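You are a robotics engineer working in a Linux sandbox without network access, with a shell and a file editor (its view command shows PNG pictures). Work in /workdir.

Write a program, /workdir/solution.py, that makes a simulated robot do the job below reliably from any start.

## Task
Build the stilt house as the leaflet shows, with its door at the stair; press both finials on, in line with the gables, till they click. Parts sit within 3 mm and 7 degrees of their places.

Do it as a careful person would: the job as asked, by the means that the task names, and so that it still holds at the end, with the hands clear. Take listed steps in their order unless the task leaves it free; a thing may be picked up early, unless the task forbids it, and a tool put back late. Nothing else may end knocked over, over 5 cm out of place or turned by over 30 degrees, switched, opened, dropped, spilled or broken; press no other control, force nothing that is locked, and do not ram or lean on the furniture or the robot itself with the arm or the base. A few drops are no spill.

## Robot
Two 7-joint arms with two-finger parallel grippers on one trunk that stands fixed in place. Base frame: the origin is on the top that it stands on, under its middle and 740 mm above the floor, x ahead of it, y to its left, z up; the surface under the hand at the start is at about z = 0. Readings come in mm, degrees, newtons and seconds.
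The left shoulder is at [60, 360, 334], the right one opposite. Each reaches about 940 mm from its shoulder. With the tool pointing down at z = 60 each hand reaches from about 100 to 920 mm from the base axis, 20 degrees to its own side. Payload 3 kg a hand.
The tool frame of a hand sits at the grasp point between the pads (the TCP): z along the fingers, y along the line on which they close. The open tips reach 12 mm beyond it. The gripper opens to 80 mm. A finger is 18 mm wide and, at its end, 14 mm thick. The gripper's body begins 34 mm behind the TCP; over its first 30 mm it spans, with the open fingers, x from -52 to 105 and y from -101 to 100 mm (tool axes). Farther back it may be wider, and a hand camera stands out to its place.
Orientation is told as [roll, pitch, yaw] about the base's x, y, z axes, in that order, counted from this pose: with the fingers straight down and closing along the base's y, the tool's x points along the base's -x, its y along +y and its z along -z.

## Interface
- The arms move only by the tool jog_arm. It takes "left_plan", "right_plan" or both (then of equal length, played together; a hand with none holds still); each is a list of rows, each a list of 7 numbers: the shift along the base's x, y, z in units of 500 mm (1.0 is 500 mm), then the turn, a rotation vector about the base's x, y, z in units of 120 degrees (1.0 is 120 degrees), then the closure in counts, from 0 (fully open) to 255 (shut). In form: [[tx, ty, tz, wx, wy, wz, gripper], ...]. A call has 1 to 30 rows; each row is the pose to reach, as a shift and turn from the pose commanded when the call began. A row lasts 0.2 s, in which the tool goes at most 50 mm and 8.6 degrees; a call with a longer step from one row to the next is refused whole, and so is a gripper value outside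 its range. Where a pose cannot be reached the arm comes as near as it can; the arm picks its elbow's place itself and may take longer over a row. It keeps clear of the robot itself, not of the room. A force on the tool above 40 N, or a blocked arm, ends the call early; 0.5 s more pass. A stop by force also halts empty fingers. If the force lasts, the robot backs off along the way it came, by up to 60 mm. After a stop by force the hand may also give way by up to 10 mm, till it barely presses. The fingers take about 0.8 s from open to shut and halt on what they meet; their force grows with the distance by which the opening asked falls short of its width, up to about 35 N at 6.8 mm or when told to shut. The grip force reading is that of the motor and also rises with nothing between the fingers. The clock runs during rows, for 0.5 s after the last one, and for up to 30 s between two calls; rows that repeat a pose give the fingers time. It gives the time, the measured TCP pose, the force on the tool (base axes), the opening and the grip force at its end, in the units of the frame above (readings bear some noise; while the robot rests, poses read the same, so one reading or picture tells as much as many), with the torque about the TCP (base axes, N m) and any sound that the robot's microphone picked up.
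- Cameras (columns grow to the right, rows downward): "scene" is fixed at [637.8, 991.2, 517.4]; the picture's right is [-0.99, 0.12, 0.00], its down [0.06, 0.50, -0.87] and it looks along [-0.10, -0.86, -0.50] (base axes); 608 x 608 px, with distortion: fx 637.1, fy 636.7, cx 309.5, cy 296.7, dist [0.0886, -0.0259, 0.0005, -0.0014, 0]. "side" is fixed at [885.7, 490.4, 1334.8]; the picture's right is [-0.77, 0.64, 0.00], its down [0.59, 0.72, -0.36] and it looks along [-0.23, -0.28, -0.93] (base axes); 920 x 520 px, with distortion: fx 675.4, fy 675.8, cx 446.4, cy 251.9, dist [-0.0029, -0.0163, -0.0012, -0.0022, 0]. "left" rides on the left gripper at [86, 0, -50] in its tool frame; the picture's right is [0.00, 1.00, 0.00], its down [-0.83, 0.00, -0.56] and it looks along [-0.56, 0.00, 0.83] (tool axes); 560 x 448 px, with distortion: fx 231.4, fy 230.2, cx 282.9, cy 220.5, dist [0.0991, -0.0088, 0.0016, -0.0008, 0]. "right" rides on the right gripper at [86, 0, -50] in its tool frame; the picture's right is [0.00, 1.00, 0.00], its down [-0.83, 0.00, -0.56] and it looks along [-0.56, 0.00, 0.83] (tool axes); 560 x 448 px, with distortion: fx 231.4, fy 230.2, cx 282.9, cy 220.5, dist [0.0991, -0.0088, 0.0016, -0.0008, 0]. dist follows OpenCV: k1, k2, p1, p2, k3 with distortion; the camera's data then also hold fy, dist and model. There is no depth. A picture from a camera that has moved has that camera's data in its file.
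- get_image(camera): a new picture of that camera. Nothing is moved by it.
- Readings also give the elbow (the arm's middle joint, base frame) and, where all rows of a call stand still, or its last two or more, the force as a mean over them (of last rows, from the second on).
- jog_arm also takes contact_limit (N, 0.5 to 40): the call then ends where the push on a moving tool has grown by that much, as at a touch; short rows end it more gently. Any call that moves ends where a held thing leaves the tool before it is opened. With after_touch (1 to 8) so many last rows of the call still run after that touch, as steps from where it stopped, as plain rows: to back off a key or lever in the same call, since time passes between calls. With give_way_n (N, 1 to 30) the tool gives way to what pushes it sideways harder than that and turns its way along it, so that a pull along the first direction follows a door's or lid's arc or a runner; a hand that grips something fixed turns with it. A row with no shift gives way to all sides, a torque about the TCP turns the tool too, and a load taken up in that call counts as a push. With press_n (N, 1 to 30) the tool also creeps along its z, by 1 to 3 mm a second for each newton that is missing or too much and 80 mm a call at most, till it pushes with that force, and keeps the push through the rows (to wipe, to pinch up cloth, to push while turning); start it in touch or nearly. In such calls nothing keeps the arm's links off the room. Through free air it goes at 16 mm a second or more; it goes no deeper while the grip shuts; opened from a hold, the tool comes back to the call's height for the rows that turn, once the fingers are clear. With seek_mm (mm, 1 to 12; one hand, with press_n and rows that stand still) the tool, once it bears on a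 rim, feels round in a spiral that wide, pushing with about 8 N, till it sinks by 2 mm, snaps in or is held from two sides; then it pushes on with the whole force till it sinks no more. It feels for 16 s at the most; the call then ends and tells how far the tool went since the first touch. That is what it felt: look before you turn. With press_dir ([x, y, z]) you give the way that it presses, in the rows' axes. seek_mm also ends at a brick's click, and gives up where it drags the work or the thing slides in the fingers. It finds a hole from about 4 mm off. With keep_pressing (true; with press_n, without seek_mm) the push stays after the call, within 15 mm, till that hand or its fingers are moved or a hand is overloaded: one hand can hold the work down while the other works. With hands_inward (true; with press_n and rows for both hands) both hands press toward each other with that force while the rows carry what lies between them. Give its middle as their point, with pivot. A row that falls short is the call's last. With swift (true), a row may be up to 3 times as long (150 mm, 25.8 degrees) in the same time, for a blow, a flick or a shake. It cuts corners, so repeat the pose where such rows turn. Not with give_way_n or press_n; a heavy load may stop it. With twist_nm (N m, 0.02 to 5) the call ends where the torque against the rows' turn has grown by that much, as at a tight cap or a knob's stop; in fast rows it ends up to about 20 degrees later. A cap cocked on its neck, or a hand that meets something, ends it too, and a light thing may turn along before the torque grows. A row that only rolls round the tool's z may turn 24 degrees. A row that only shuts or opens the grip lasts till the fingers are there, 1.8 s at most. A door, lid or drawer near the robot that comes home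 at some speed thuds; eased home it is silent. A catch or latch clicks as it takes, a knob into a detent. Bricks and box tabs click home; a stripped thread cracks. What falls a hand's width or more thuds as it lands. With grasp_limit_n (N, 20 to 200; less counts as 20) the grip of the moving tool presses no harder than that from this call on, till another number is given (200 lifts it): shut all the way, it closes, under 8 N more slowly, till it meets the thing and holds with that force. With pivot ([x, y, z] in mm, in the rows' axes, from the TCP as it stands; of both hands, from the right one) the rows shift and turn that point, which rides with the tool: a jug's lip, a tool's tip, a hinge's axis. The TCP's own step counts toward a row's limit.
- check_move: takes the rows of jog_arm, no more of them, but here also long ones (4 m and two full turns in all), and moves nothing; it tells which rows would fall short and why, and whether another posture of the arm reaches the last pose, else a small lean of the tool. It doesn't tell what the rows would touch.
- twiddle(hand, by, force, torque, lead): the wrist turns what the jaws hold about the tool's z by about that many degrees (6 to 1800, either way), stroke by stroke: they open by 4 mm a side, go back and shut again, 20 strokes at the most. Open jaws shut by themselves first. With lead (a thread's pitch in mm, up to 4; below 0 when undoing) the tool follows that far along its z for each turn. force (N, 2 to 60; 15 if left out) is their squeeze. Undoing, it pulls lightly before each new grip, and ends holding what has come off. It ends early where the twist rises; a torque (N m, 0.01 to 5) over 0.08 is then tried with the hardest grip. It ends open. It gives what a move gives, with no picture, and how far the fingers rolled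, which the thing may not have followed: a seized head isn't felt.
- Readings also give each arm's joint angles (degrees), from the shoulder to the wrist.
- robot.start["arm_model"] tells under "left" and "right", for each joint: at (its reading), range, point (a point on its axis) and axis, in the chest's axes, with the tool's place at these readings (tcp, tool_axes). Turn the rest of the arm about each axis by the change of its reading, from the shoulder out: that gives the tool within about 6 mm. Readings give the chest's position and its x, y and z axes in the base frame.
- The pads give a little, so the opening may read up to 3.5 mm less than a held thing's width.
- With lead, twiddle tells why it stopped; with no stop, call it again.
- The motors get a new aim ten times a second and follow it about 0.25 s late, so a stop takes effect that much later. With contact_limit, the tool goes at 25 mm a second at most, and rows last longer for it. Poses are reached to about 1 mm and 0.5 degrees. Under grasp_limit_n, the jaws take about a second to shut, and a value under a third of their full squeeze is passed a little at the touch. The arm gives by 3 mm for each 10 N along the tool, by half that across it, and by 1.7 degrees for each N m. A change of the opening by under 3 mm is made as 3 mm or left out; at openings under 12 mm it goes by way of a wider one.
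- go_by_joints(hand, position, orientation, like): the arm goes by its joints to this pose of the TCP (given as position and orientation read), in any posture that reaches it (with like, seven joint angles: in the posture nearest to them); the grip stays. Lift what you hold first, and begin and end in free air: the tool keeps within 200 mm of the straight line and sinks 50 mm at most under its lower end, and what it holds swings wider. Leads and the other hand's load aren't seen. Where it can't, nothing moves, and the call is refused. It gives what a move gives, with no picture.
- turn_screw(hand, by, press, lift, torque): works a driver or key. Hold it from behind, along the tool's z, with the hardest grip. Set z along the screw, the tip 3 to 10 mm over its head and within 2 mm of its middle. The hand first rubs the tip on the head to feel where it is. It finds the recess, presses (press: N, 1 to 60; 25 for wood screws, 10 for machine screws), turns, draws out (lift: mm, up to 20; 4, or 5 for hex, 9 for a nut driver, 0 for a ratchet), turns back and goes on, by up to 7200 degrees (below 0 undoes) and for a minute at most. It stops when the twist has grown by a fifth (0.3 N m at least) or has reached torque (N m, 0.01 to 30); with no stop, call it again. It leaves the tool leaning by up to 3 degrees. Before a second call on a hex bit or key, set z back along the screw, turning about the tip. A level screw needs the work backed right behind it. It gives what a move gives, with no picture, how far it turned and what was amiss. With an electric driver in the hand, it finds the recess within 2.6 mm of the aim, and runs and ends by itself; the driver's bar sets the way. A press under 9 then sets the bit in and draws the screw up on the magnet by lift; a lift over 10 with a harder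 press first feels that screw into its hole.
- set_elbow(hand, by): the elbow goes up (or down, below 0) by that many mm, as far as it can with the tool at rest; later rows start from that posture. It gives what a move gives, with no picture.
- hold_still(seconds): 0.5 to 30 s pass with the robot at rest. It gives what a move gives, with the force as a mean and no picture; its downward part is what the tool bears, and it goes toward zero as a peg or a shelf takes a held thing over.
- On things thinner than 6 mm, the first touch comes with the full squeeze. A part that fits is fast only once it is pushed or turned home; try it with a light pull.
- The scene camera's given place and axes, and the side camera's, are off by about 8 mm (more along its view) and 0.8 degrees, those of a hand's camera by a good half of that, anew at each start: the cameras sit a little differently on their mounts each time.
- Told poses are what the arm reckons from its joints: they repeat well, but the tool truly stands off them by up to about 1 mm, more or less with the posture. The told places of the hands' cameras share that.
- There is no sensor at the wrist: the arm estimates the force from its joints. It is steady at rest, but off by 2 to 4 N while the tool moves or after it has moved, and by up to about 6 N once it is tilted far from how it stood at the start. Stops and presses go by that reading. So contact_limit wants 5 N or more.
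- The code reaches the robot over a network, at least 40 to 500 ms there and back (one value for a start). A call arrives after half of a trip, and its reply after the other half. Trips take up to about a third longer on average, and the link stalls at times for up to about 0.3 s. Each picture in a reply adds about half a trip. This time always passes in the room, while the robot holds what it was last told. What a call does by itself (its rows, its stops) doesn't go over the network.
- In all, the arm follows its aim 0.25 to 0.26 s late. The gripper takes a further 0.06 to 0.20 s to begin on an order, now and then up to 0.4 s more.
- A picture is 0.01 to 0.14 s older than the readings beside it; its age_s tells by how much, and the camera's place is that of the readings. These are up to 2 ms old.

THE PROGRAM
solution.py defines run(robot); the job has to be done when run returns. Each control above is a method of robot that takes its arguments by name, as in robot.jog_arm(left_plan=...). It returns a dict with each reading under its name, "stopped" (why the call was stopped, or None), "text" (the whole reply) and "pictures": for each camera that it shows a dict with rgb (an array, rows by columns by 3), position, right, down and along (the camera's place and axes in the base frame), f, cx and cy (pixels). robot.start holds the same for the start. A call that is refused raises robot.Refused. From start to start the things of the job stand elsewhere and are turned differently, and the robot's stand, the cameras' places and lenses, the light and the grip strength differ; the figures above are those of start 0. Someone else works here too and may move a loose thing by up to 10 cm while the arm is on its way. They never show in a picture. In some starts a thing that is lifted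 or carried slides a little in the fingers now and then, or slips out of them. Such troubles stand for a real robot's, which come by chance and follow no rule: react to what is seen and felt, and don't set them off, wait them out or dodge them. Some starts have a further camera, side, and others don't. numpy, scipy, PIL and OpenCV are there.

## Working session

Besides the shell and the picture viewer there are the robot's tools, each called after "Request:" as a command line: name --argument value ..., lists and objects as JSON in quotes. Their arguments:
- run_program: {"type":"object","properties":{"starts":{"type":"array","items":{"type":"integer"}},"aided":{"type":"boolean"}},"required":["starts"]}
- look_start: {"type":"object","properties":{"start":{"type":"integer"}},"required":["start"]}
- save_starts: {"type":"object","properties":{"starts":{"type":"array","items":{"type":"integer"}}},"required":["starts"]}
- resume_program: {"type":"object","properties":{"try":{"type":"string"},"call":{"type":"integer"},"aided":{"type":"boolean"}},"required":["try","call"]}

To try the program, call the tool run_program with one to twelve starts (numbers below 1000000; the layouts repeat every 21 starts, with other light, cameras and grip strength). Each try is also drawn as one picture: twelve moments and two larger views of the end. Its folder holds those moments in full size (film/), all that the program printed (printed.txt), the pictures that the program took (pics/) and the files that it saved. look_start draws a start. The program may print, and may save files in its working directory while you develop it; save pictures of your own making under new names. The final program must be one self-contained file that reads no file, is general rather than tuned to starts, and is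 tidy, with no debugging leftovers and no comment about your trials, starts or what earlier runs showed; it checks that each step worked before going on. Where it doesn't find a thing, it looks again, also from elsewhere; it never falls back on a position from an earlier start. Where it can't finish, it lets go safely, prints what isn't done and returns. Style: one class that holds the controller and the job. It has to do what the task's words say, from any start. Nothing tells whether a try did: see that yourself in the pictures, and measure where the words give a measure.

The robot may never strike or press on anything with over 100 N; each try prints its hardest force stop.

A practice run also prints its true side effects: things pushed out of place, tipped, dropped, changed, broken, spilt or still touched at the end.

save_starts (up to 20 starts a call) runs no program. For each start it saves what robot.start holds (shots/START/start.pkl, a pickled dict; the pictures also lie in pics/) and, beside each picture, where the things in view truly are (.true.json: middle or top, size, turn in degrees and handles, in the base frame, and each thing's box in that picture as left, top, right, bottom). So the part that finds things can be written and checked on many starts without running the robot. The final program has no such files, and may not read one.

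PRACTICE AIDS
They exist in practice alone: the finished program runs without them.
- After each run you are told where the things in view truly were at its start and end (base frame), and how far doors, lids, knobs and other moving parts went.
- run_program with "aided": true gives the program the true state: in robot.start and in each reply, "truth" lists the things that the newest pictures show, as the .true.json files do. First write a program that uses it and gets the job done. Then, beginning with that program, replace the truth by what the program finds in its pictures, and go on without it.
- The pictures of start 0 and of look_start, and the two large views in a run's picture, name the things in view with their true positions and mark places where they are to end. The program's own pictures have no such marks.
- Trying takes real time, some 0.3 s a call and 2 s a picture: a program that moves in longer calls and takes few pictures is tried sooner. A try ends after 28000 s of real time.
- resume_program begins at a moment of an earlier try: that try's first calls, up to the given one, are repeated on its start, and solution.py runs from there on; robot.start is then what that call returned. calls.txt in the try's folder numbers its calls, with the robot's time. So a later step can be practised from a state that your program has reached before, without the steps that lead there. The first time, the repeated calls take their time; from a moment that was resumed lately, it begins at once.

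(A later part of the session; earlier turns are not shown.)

```bash
cd /workdir/dev; python - <<'E'
from ed import *
method('p7','stance','''
    def stance(self, arm, tool, **changes):
        """An arm as it would stand with its tool at a pose, or None if it does not reach it."""
        shift, turn = self.difference(arm.tool, tool)
        near = arm.load and norm(shift) < 120 and norm(turn) < 20
        joints = self.solve(arm, tool, arm.joints, 15) if near else self.posture_for(arm, tool)
        if joints is None or self.leeway(arm, joints) < (2.5 if near else 5):
            return None
        if not near and abs(arm.limits[6] - joints[6]).min() < 14:
            return None
        return self.changed(arm, tool=tool, joints=joints, **changes)
''')
method('p7','follow','''
    def following(self, arm, poses):
        """An arm as it would stand at each of these poses in turn, as far as it gets."""
        joints, least = arm.joints, min(2.3, self.leeway(arm, arm.joints))
        for pose in poses:
            joints = self.solve(arm, pose, joints)
            if joints is None or self.leeway(arm, joints) < least:
                return
            yield self.changed(arm, tool=pose, joints=joints)

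    def follow(self, arm, poses):
        """An arm's stances at all these poses, or None if it falls short."""
        stances = list(self.following(arm, poses))
        return stances if len(stances) == len(poses) else None
''')
method('p7','leg','''
    def clear_run(self, start, poses, gap):
        """An arm's stances at these poses for as long as it stays clear by a measure."""
        slack = gap(start) - 1
        return list(itertools.takewhile(
            lambda each: gap(each) > min(self.TRAVEL_GAP - 3, slack + 0.2 * norm(each.tool - start.tool)),
            self.following(start, poses)))

    def leg(self, start, corners, gap):
        """Stances a row apart on a clear way through corners, resting at each; or None."""
        stances = [start]
        for corner in corners:
            last = stances[-1]
            if not np.allclose(last.tool, corner, atol=0.01):
                poses = self.arc(last, last.tool, corner, self.twist(last.tool, corner))
                way = self.clear_run(last, poses, gap)
                if len(way) < len(poses):
                    return None
                stances += way + way[-1:]
        return stances
''')
method('p7','crossing','''
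    def crossing(self, leaving, coming):
        """The legs that join a way out to a way in, which is given from its end; or None.

        The arm's posture drifts as it goes. So the way between is followed from both its ends,
        and where they meet the arm changes from the one posture into the other.
        """
        here, there = leaving[-1], coming[-1]
        twist = self.twist(here.tool, there.tool)
        for turn in (twist, twist - 360 * np.sign(twist)):
            poses = [here.tool] + self.arc(here, here.tool, there.tool, turn)
            ahead = self.clear_run(here, poses, self.gap)
            behind = self.clear_run(there, poses[::-1], self.gap)
            shared = range(len(poses) - len(behind), len(ahead))
            for k in sorted({shared[n * (len(shared) - 1) // 2] for n in range(3) if shared}):
                first = leaving + ahead[:k + 1]
                second = behind[:len(poses) - k][::-1] + coming[::-1]
                drift = abs(first[-1].joints - second[0].joints).max()
                if drift < min(14, self.leeway(there, coming[0].joints) - 2):
                    return [first + second[1:]]
                if drift < 150 and self.may_swing(first[-1], second[0].joints):
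                    return [first, second]
        return None
''')
s=open('dbg.py').read(); a=s.index("        for k in range(13)"); b=s.index("    if fn=='way_in'")
open('dbg.py','w').write(s[:a]+s[b:])
sub('/workdir/dev/dbg.py',"g=L['seat'].base.pose@L['seat'].pose@L['twin']","g=L['goal']")
E
./ff.sh | sed -E 's/(door|gabl|wind) [lr] [0-9/]+ c[0-9]+( g[6-8])? v[0-9]+\/[0-9]{3}; //g; s/fini l 0\/0 c[0-9](; |$)//g'
```

```text
0 32s 477s r22 p3 jar l 20/20 c43 g5 v164/65; stai l 40/40 c114 g3 v169/50; fini l 40/50 c99 g6 v169/77; fini l 20/20 c32 v240/46 ASIDE; fini l 20/70 c97 g7 v211/100; 
1 29s 526s r25 p5 jar l 20/20 c42 g5 v164/94; stai l 0/0 c1 v153/0 ASIDE; stai l 30/30 c87 g3 v266/81; fini l 40/50 c92 v172/80; fini l 40/50 c96 g7 v169/81; 
2 21s 433s r18 p2 jar l 20/20 c48 g5 v151/79; stai l 30/30 c85 g4 v270/58; fini l 40/50 c94 g7 v171/83; fini l 40/50 c94 v171/77; 
3 23s 554s r27 p5 jar l 20/20 c45 g5 v164/36; stai l 0/0 c7 g8 v152/1 ASIDE; stai l 30/30 c88 g4 v269/118; fini l 30/60 c93 v178/74; fini l 40/50 c96 g7 v169/77; !reach left; !reach left; !reach left; !reach left; !reach left; !reach left; !reach left; FAIL the left hand finds no way
4 27s 506s r28 p4 jar l 40/40 c114 g2 v151/39; stai l 40/40 c115 g3 v168/72; fini l 20/70 c111 g5 v210/93; fini l 40/50 c96 g7 v169/81; 
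5 38s 490s r23 p6 jar l 20/20 c45 g5 v164/53; stai l 30/30 c86 g4 v269/118; !reach right; fini l 40/50 c91 v172/79; fini l 40/50 c98 g7 v169/80; 
6 27s 471s r24 p3 jar l 0/0 c2 v228/0 ASIDE; jar l 20/20 c43 g5 v164/78; stai l 30/30 c83 g4 v269/49; fini l 40/50 c95 v169/67; fini l 30/60 c116 g6 v177/82; 
7 39s 517s r27 p8 jar l 20/20 c46 g5 v164/60; stai l 30/30 c85 g4 v269/119; fini l 20/70 c96 v211/88; !arms -4; !arms -4; !arms -4; !arms -4; !arms -4; fini l 20/70 c97 v211/74; 
8 82s 416s r20 p2 jar l 20/20 c44 g5 v164/116; stai l 30/30 c81 g4 v269/59; fini l 40/50 c91 v172/78; FAIL no grip is found for the finial
9 26s 474s r21 p5 jar l 20/20 c47 g5 v164/48; stai l 30/30 c85 g4 v269/124; !reach right; fini l 40/50 c98 g6 v169/78; fini l 40/50 c91 v172/77; 
10 109s 495s r25 p2 jar l 20/20 c51 g5 v164/66; stai l 0/0 c1 v355/0 ASIDE; stai l 40/40 c116 g3 v169/102; fini l 10/10 c17 v248/65 ASIDE; fini l 20/70 c112 g5 v211/93; !arms 2; !arms 2; !arms 2; FAIL no grip is found for the finial
11 37s 498s r21 p5 stil r 0/0 c23 g8 v152/83; jar l 20/20 c44 g5 v164/72; stai l 20/20 c34 v329/48 ASIDE; stai l 40/40 c115 g3 v169/101; fini l 10/80 c103 v221/90; fini l 40/50 c99 g6 v169/82; 
12 42s 511s r24 p5 jar l 20/20 c42 g5 v164/103; stai l 40/40 c117 g3 v169/87; fini l 40/50 c91 v172/76; fini l 10/10 c17 v248/48 ASIDE; fini l 20/70 c96 v211/0; 
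13 97s 418s r18 p2 jar l 20/20 c45 g5 v164/55; stai l 40/40 c112 g3 v168/115; fini l 40/50 c96 g7 v169/80; FAIL no grip is found for the finial
14 37s 505s r26 p3 jar l 20/20 c52 g5 v164/54; stai l 30/30 c46; !reach left v118/0 ASIDE; stai l 40/40 c113 g3 v169/85; fini l 20/70 c98 v210/66; fini l 40/50 c96 g7 v169/86; 
15 34s 458s r20 p3 jar l 40/40 c114 g2 v151/59; stai l 40/40 c113 g3 v169/88; fini l 40/50 c94 g7 v169/83; fini l 40/50 c92 v172/64; 
16 130s 495s r22 p2 roof l 0/0 c2 v460/265 ASIDE; jar l 20/20 c43 g5 v164/65; stai l 30/30 c84 g4 v268/41; fini l 40/50 c99 g6 v169/90; fini l 20/20 c73 g3 v111/44 ASIDE; fini l 40/50 c91 v171/79; 
17 39s 485s r21 p3 jar l 20/20 c43 g5 v164/63; stai l 10/10 c23 g7 v341/97 ASIDE; stai l 30/30 c84 g4 v269/54; fini l 40/50 c95 g7 v169/83; fini l 20/70 c131 g5 v183/85; 
18 31s 459s r20 p6 jar l 20/20 c46 g5 v164/72; stai l 40/40 c116 g3 v169/100; fini l 20/70 c120 g5 v182/80; !reach left; !reach left; !reach left; !reach left; FAIL the left hand finds no way
19 88s 437s r17 p4 gabl l 10/10 c71 g2 v118/178; jar l 20/20 c46 g5 v164/62; stai l 40/40 c115 g3 v168/94; fini l 40/50 c92 v172/66; FAIL no grip is found for the finial
20 28s 507s r24 p6 jar l 20/20 c46 g5 v163/52; stai l 40/40 c113 g3 v168/114; fini l 40/50 c90 v172/74; fini l 40/50 c96 g7 v169/76; 
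```

```bash
cd /workdir; ls; wc -l src/*; cat dev/build.sh
```

```text
dev
pics
runs
shots
solution.py
src
start0
v
   57 src/p0_head.py
   74 src/p1_geometry.py
  228 src/p2_shapes.py
  124 src/p3_arm.py
   68 src/p4_motion.py
  228 src/p5_views.py
  195 src/p6_search.py
  201 src/p7_room.py
  196 src/p8_plan.py
   66 src/p90_stock.py
  155 src/p91_handle.py
   91 src/p92_job.py
 1683 total
#!/bin/bash
# build.sh final | dev ["extra python" | file]
cd /workdir
cat $(ls src/p*.py | LC_ALL=C sort) > solution.py
if [ "$1" != final ]; then cat dev/harness.py >> solution.py; if [ -f "$2" ]; then cat "$2" >> solution.py; else echo -e "$2" >> solution.py; fi; fi
python -c "import solution"
```

```bash
cd /workdir; cat src/p0_head* src/p1_* src/p2_*
```

```text
"""Builds the stilt house with two arms and their hand cameras.

Every part is known by its shape. Its place is found by laying that shape over the pictures;
grips and ways are then chosen so that hands and arms stay clear of all that stands about.
Lengths are in mm, angles in degrees, and a pose is a 4 x 4 matrix in the base frame.
"""
import contextlib
import functools
import heapq
import itertools
from types import SimpleNamespace as Record

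import cv2
import numpy as np
from numpy.linalg import inv, norm
from scipy.ndimage import maximum_filter, uniform_filter
from scipy.spatial import ConvexHull
from scipy.spatial.distance import cdist
from scipy.spatial.transform import Rotation


class StiltHouseBuilder:
    """The controller of both arms, and the job that it does."""

    HANDS = ("left", "right")
    TOOL_DOWN = np.diag([-1.0, 1.0, -1.0, 1.0])
    CAMERA_PLACE = np.array([86.0, 0.0, -50.0])
    # The ranges of hue and of saturation, where the table counts as white.
    TINTS = {"any": (0, 0, 1, 0), "grey": (-60, 300, 0, 0.14), "pale": (28, 65, 0.12, 0.33),
             "green": (80, 135, 0.2, 1), "teal": (140, 195, 0.2, 1), "red": (-12, 12, 0.4, 1),
             "brown": (8, 31, 0.28, 0.8), "tan": (30, 39.5, 0.3, 0.55), "yellow": (38.5, 52, 0.36, 1)}
    COLOURS = list(TINTS)
    DEPTH_GRID = 4
    RACKS = ("stilt rack", "wall rack")
    # Whence each hand looks over its side: the point aimed at, distance, heading and dip.
    OUTLOOKS = {"right": [((500, -170, 0), 400, 10, 72), ((520, -170, 0), 400, 90, 65),
                          ((490, -130, 0), 420, 160, 58)],
                "left": [((580, 430, 0), 400, 0, 75), ((600, 450, 0), 400, -70, 80),
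                         ((520, 200, 0), 420, -90, 70), ((320, 430, 0), 420, -170, 62),
                         ((330, 130, 50), 420, -160, 60)]}
    LEAST_MERIT = 0.3
    FAIR_COST = 150
    TRAVEL_GAP = 14.0
    FULL_OPENING = 80.0
    ROW_SHIFT, ROW_TURN = 45.0, 8.0

    def __init__(self, robot):
        self.robot = robot
        self.random = np.random.default_rng(0)
        self.shapes = self.make_shapes()
        self.arms = {hand: self.make_arm(hand) for hand in self.HANDS}
        self.feet = self.foot_balls()
        self.things, self.missing = [], []
        self.board = self.table = None
        self.clicked = False
        self.note_readings(robot.start)

    # ------------------------------------------------------------------ geometry

    @staticmethod
    def pose(place=(0, 0, 0), turn=(0, 0, 0)):
        """The pose with this place and this rotation vector; both may be stacks."""
        place, turn = np.broadcast_arrays(np.asarray(place, float), np.asarray(turn, float))
        result = np.zeros(place.shape[:-1] + (4, 4))
        result[..., :3, :3] = Rotation.from_rotvec(np.radians(turn)).as_matrix()
        result[..., :3, 3] = place
        result[..., 3, 3] = 1
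        return result

    @staticmethod
    def carry(pose, points):
        """Points of a pose's own frame in the outer frame."""
        return points @ pose[:3, :3].T + pose[:3, 3]

    @staticmethod
    def difference(start, end):
        """The shift and the rotation vector that lead from one pose to another."""
        turn = cv2.Rodrigues(end[:3, :3] @ start[:3, :3].T)[0].ravel()
        return end[:3, 3] - start[:3, 3], np.degrees(turn)

    @staticmethod
    def unit(vectors):
        return vectors / (norm(vectors, axis=-1, keepdims=True) + 1e-9)

    @staticmethod
    def lean(pose, axis=(0, 0, 1)):
        """The angle between a pose's z and an axis."""
        return np.degrees(np.arccos(np.clip(pose[:3, 2] @ axis, -1, 1)))

    def moved(self, pose, shift=(0, 0, 0), turn=(0, 0, 0)):
        """A pose turned about its own origin and shifted, both in the outer axes."""
        result = self.pose(turn=turn) @ pose
        result[..., :3, 3] = pose[..., :3, 3] + shift
        return result

    def raised(self, pose, height):
        return self.moved(pose, (0, 0, height))

    def spun(self, yaw):
        return self.pose(turn=(0, 0, yaw))

    @staticmethod
    def rectangle(x, y, width, height):
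        return np.array([[-1, -1], [1, -1], [1, 1], [-1, 1]]) * (width / 2, height / 2) + (x, y)

    @staticmethod
    def oval(x, y, radii, corners=16):
        angles = np.arange(corners) * 2 * np.pi / corners
        return np.column_stack([np.cos(angles), np.sin(angles)]) * radii + (x, y)

    def rounded(self, width, height, radius):
        middles = self.rectangle(0, 0, width - 2 * radius, height - 2 * radius)
        points = np.vstack([self.oval(x, y, radius) for x, y in middles])
        return points[ConvexHull(points).vertices]

    @staticmethod
    def on_plane(outline, level, axis=2):
        return np.insert(np.asarray(outline, float), axis, level, axis=1)

    def prism(self, outline, low, high, axis=2):
        return np.vstack([self.on_plane(outline, level, axis) for level in (low, high)])

    def turned(self, profile, x=0, y=0):
        """The corners of a round solid, from pairs of radius and height."""
        return np.vstack([self.on_plane(self.oval(x, y, radius), z) for radius, z in profile])

    @staticmethod
    def depth_in(planes, points):
        """How deep points lie in a convex solid; negative outside."""
        return -(planes[:, :3] @ points.T + planes[:, 3:]).max(axis=0)

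    # ------------------------------------------------------------------ the parts' shapes

    def make_shape(self, solids, paint, lines=(), step=1.5, symmetry=1, **facts):
        """Samples the edges and the skin of a union of convex solids.

        paint names the colour at a point with a normal; lines are outlines on the faces,
        each with its face's normal; facts are kept with the shape.
        """
        hulls = [ConvexHull(corners) for corners in solids]
        planes = [np.unique(hull.equations.round(4), axis=0) for hull in hulls]
        edges, skin = [], []
        for index, hull in enumerate(hulls):
            others = planes[:index] + planes[index + 1:]
            edges.append(self.outer_edges(hull, others, step))
            skin.append(self.outer_skin(hull, others, 2 * step))
        for outline, normal in lines:
            ends = np.roll(outline, -1, axis=0) if len(outline) > 2 else outline[1:]
            edges += [self.edge_samples(a, b, normal, normal, step) for a, b in zip(outline, ends)]
        edges, skin = (self.random.permutation(np.vstack(rows)) for rows in (edges, skin))
        colours = np.array([self.COLOURS.index(paint(row[:3], row[3:])) for row in skin])
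        painted = np.nonzero(colours)[0]
        ranks = [np.count_nonzero(colours[:k] == colours[k]) for k in painted]
        spots = painted[np.argsort(ranks, kind="stable")]
        corners = np.vstack(solids)
        low, high = corners.min(axis=0), corners.max(axis=0)
        return Record(planes=planes, edges=edges, skin=skin[spots], colours=colours[spots],
                      corners=corners,
                      cloud=np.float32(np.vstack([corners, edges[:, :3], skin[:, :3]]).T.copy()),
                      step=step,
                      middle=(low + high) / 2, half=(high - low) / 2,
                      radius=norm(high - low) / 2, grasps=None,
                      twins=[self.spun(360 * k / symmetry) for k in range(symmetry)], **facts)

    def edge_samples(self, start, end, normal, other_normal, step):
        """Rows of point, direction and the normals of the two faces that meet there."""
        count = max(1, round(norm(end - start) / step))
        points = start + np.outer((np.arange(count) + 0.5) / count, end - start)
        rest = np.concatenate([self.unit(end - start), normal, other_normal])
        return np.hstack([points, np.tile(rest, (count, 1))])

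    def covered(self, solids, points):
        return np.any([self.depth_in(planes, points) > 0 for planes in solids]
                      + [np.zeros(len(points), bool)], axis=0)

    def outer_edges(self, hull, others, step):
        """A solid's edges, without those that are buried or where a face goes on flat."""
        normals, rows = hull.equations[:, :3], []
        for face, neighbours in enumerate(hull.neighbors):
            for corner, other in enumerate(neighbours):
                if other > face and normals[face] @ normals[other] < 0.9999:
                    start, end = hull.points[np.delete(hull.simplices[face], corner)]
                    rows.append(self.edge_samples(start, end, normals[face], normals[other], step))
        rows = np.vstack(rows)
        points, first, second = rows[:, :3], rows[:, 6:9], rows[:, 9:]
        keep = ~(self.covered(others, points + 0.2 * first)
                 & self.covered(others, points + 0.2 * second))
        for face, other in ((first, second), (second, first)):
            beyond = points + 0.5 * self.unit(other - face * (face * other).sum(1)[:, None])
            keep &= (self.covered(others, beyond + 0.1 * face)
                     | ~self.covered(others, beyond - 0.1 * face))
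        return rows[keep]

    def outer_skin(self, hull, others, step):
        """Rows of point and normal, strewn over the free faces of a solid."""
        triangles = hull.points[hull.simplices]
        areas = norm(np.cross(*(triangles[:, k] - triangles[:, 0] for k in (1, 2))), axis=1)
        faces = self.random.choice(len(areas), int(hull.area / step ** 2), p=areas / areas.sum())
        shares = self.random.dirichlet((1, 1, 1), len(faces))
        points = np.einsum("nk,nkd->nd", shares, triangles[faces])
        normals = hull.equations[faces, :3]
        return np.hstack([points, normals])[~self.covered(others, points + 0.2 * normals)]

    def make_shapes(self):
        return {"board": self.board_shape(), "stilt": self.stilt_shape(),
                "floor": self.floor_shape(), "window wall": self.wall_shape(door=False),
                "door wall": self.wall_shape(door=True), "gable": self.gable_shape(),
                "jar": self.jar_shape(), "stair": self.stair_shape(), "roof": self.roof_shape(),
                "finial": self.finial_shape(), "leaflet": self.leaflet_shape(),
                "stilt rack": self.rack_shape(30, 30, -6, 12),
                "wall rack": self.rack_shape(104, 55, -16, 0)}

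    def rack_shape(self, length, width, low, high):
        """The piece of a rack round one part, in that part's frame."""
        solid = self.prism(self.rectangle(0, 0, length, width), low, high)
        return self.make_shape([solid], lambda *_: "pale", step=2.5)

    def on_top(self, outlines, height):
        return [(self.on_plane(outline, height), np.array([0, 0, 1.0])) for outline in outlines]

    def on_both_faces(self, outlines):
        return [(self.on_plane(outline, 2.5 * side, 1), np.array([0, side, 0.0]))
                for outline in outlines for side in (-1, 1)]

    def board_shape(self):
        holes = [self.rectangle(x, y, 12.4, 12.4) for x in (-44, 44) for y in (2, 44)]
        yard = self.oval(15.3, -60.9, (53.3, 30.5), 48)
        marks = [self.rectangle(0, -53.5, 33, 55), self.oval(47, -62, 10.4, 24)]
        marks += [np.array(pair) for pair in zip(yard, np.roll(yard, -1, axis=0))
                  if abs(pair[0][0] + pair[1][0]) > 36 or pair[0][1] < -60]

        def paint(point, normal):
            if normal[2] < 0.5:
                return "any"
            in_yard = norm((point[:2] - (15.3, -60.9)) / (53.3, 30.5)) < 1
            return "pale" if in_yard else "green"

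        return self.make_shape([self.prism(self.rounded(190, 190, 11.6), 0, 18)], paint,
                               self.on_top(holes + marks, 18), step=3, colour="green")

    def stilt_shape(self):
        solids = [self.prism(self.rectangle(0, 0, 11.8, 11.8), 0, 60),
                  self.turned([(3.4, 60), (3.4, 68), (1.7, 71)])]
        return self.make_shape(solids, lambda point, _: "brown" if point[2] < 60.1 else "any",
                               colour="brown", symmetry=4, pinches=[
                                   ((0, 0, z), axis, 12, (0, 8, 15)) for z in (50, 40, 18)
                                   for axis in np.eye(3)[:2]])

    def floor_shape(self):
        signs = list(itertools.product((-1, 1), repeat=2))
        holes = [self.oval(44 * x, 21 * y, 3.7, 12) for x, y in signs]
        holes += [self.rectangle(34 * x, 35.5 * y, 20.4, 5.4) for x, y in signs]
        holes += [self.rectangle(x, 0, 5.4, 36.4) for x in (-59.5, 59.5)]
        solids = [self.prism(self.rounded(142, 96, 3), 0, 8),
                  self.prism(self.rectangle(0, 0, 55.8, 5.8), 8, 36)]
        return self.make_shape(
            solids, lambda point, normal: "tan" if normal[2] > 0.5 and point[2] < 9 else "any",
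            self.on_top(holes, 8), step=2.5, colour="tan", symmetry=2,
            pinches=[((x, 0, 24), (0, 1, 0), 6, (0, 5)) for x in (0, -15, 15)])

    def windows(self, places):
        return [self.rectangle(x, 28, *size) for x in places for size in ((22.5, 26.6), (16, 20))]

    def wall_shape(self, door):
        places = (-36, 36) if door else (-36, 0, 36)
        outlines = self.windows(places) + [[(-56, 45.6), (56, 45.6)]]
        boards = [self.rectangle(0, 25, 111.8, 50)]
        if door:
            outlines += [[(x, 0), (x, 42)] for x in (-15.2, 15.2)] + [[(-15, 42), (15, 42)]]
            boards = [self.rectangle(x, 25, 43.9, 50) for x in (-33.95, 33.95)]
            boards.append(self.rectangle(0, 44.5, 24, 11))
        boards += [self.rectangle(x, -4, 20, 8) for x in (-34, 34)]

        def paint(point, normal):
            x, _, z = point
            framed = min(abs(x - place) for place in places) < 12 and abs(z - 28) < 14
            framed |= door and abs(x) < 16
            return "any" if framed or abs(normal[1]) < 0.5 or not 0 < z < 45 else "teal"

        return self.make_shape([self.prism(board, -2.5, 2.5, 1) for board in boards], paint,
                               self.on_both_faces(outlines), step=2, colour="teal", symmetry=2,
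                               pinches=[((x, 0, 42), (0, 1, 0), 5, (0,))
                                        for x in (0, -18, 18, -45, 45)])

    def gable_shape(self):
        outline = [(-38.9, 0), (38.9, 0), (38.9, 50), (3, 93), (-3, 93), (-38.9, 50)]
        boards = [outline, self.rectangle(0, -4, 36, 8)]
        outlines = self.windows([0]) + [[(-39, 46.8), (39, 46.8)], [(-36, 52), (36, 52)]]

        def paint(point, normal):
            x, _, z = point
            framed = abs(x) < 12 and abs(z - 28) < 14
            return "any" if framed or abs(normal[1]) < 0.5 or not 0 < z < 46 else "yellow"

        return self.make_shape([self.prism(board, -2.5, 2.5, 1) for board in boards], paint,
                               self.on_both_faces(outlines), step=2, colour="yellow", symmetry=2,
                               pinches=[((0, 0, z), (0, 1, 0), 5, (0,)) for z in (70, 78)])

    def jar_shape(self):
        profiles = ([(9.6, 0), (9.6, 5)], [(9.6, 5), (14.5, 16), (14.5, 23.5), (9.1, 30)],
                    [(9.1, 30), (10.6, 33)])
        return self.make_shape([self.turned(profile) for profile in profiles],
                               lambda _, normal: "brown" if abs(normal[2]) < 0.9 else "any",
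                               self.on_top([self.oval(0, 0, 8)], 33), colour="brown", symmetry=24,
                               pinches=[((0, 0, 20), (x, y, 0), 29, (0, 5))
                                        for x, y in self.oval(0, 0, 1, 24)[:12]])

    def stair_shape(self):
        heights = 15 + 10.5 * np.arange(5)
        solids = [self.prism(self.rectangle(0, 10.8 * (k - 2), 32, 10.8), 0, height)
                  for k, height in enumerate(heights)]
        return self.make_shape(solids, lambda _, normal: "grey" if normal[1] > -0.5 else "any",
                               colour="grey", pinches=[((0, y, z), (1, 0, 0), 32, (0, 6))
                                                       for y, z in ((8, 36), (0, 28), (16, 46))]
                               + [((0, 0, 10), (0, 1, 0), 54, (10, 16))])

    def roof_shape(self):
        solids = [self.prism([(-8, 60.8), (8, 60.8), (8, 82), (-8, 82)], -71, 71, 0)]
        for side in (-1, 1):
            slope = [(59.1 * side, 0), (53.9 * side, 0), (0, 64.1), (0, 70.3)]
            solids += [self.prism(slope, -71, 71, 0),
                       self.turned([(3, 82), (3, 88), (1.8, 90)], 57 * side)]

        def paint(point, normal):
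            return "red" if point[2] < 82.1 and normal[2] > -0.1 else "any"

        return self.make_shape(solids, paint, step=2.5, colour="red", symmetry=2,
                               pinches=[((x, 0, 76), (0, 1, 0), 16, (0, 4)) for x in (0, -20, 20)])

    def finial_shape(self):
        solids = [self.prism(self.rectangle(0, 0, 16, 16), 0, 12)]
        for side in (-1, 1):
            along = np.array([side * np.sin(np.radians(35.5)), np.cos(np.radians(35.5))])
            across = np.array([along[1], -along[0]])
            arm = [(0, 17.6) + along * a + across * b for a in (-8.5, 18.85) for b in (-2.25, 2.25)]
            solids.append(self.prism(arm, -2, 2, 0))
        socket = (self.on_plane(self.oval(0, 0, 3.15, 12), 0), np.array([0, 0, -1.0]))
        return self.make_shape(solids, lambda *_: "yellow", [socket], step=1, colour="yellow",
                               symmetry=2, pinches=[((0, 0, z), axis, 16, (3, 6, 9, 12))
                                                    for z in (9, 11) for axis in np.eye(3)[:2]]
                               + [((0, 0, 17), (0, 0, 1), 34, (6, 9, 12))])

    def leaflet_shape(self):
        solids = [self.prism([(-96, 0), (96, 0), (-55, 264), (-60, 264)], -210, 210, 1)]
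        face = self.pose((96, 0, 0), (0, -29.8, 0)) @ self.pose(turn=(69.3, 69.3, 69.3))
        prints = [("red", 127, 56, 24), ("red", -25, 64, 12), ("red", 153, 149, 10),
                  ("green", -150, 228, 16), ("green", -50, 208, 14), ("green", -152, 116, 14),
                  ("green", 50, 206, 12), ("green", 152, 204, 10)]

        def paint(point, normal):
            place = self.carry(inv(face), point)[:2]
            gap, colour = min((norm(place - (x, y)) - size, tint) for tint, x, y, size in prints)
            facing = normal @ face[:3, 2] > 0.9
            return colour if facing and gap < 0 else "grey" if facing and gap > 40 else "any"

        outlines = [self.rectangle(127, 47.5, 68, 69), self.rectangle(127.5, 56.5, 53, 43)]
        lines = [(self.carry(face, self.on_plane(outline, 0)), face[:3, 2]) for outline in outlines]
        return self.make_shape(solids, paint, lines, step=4, colour="red")
```

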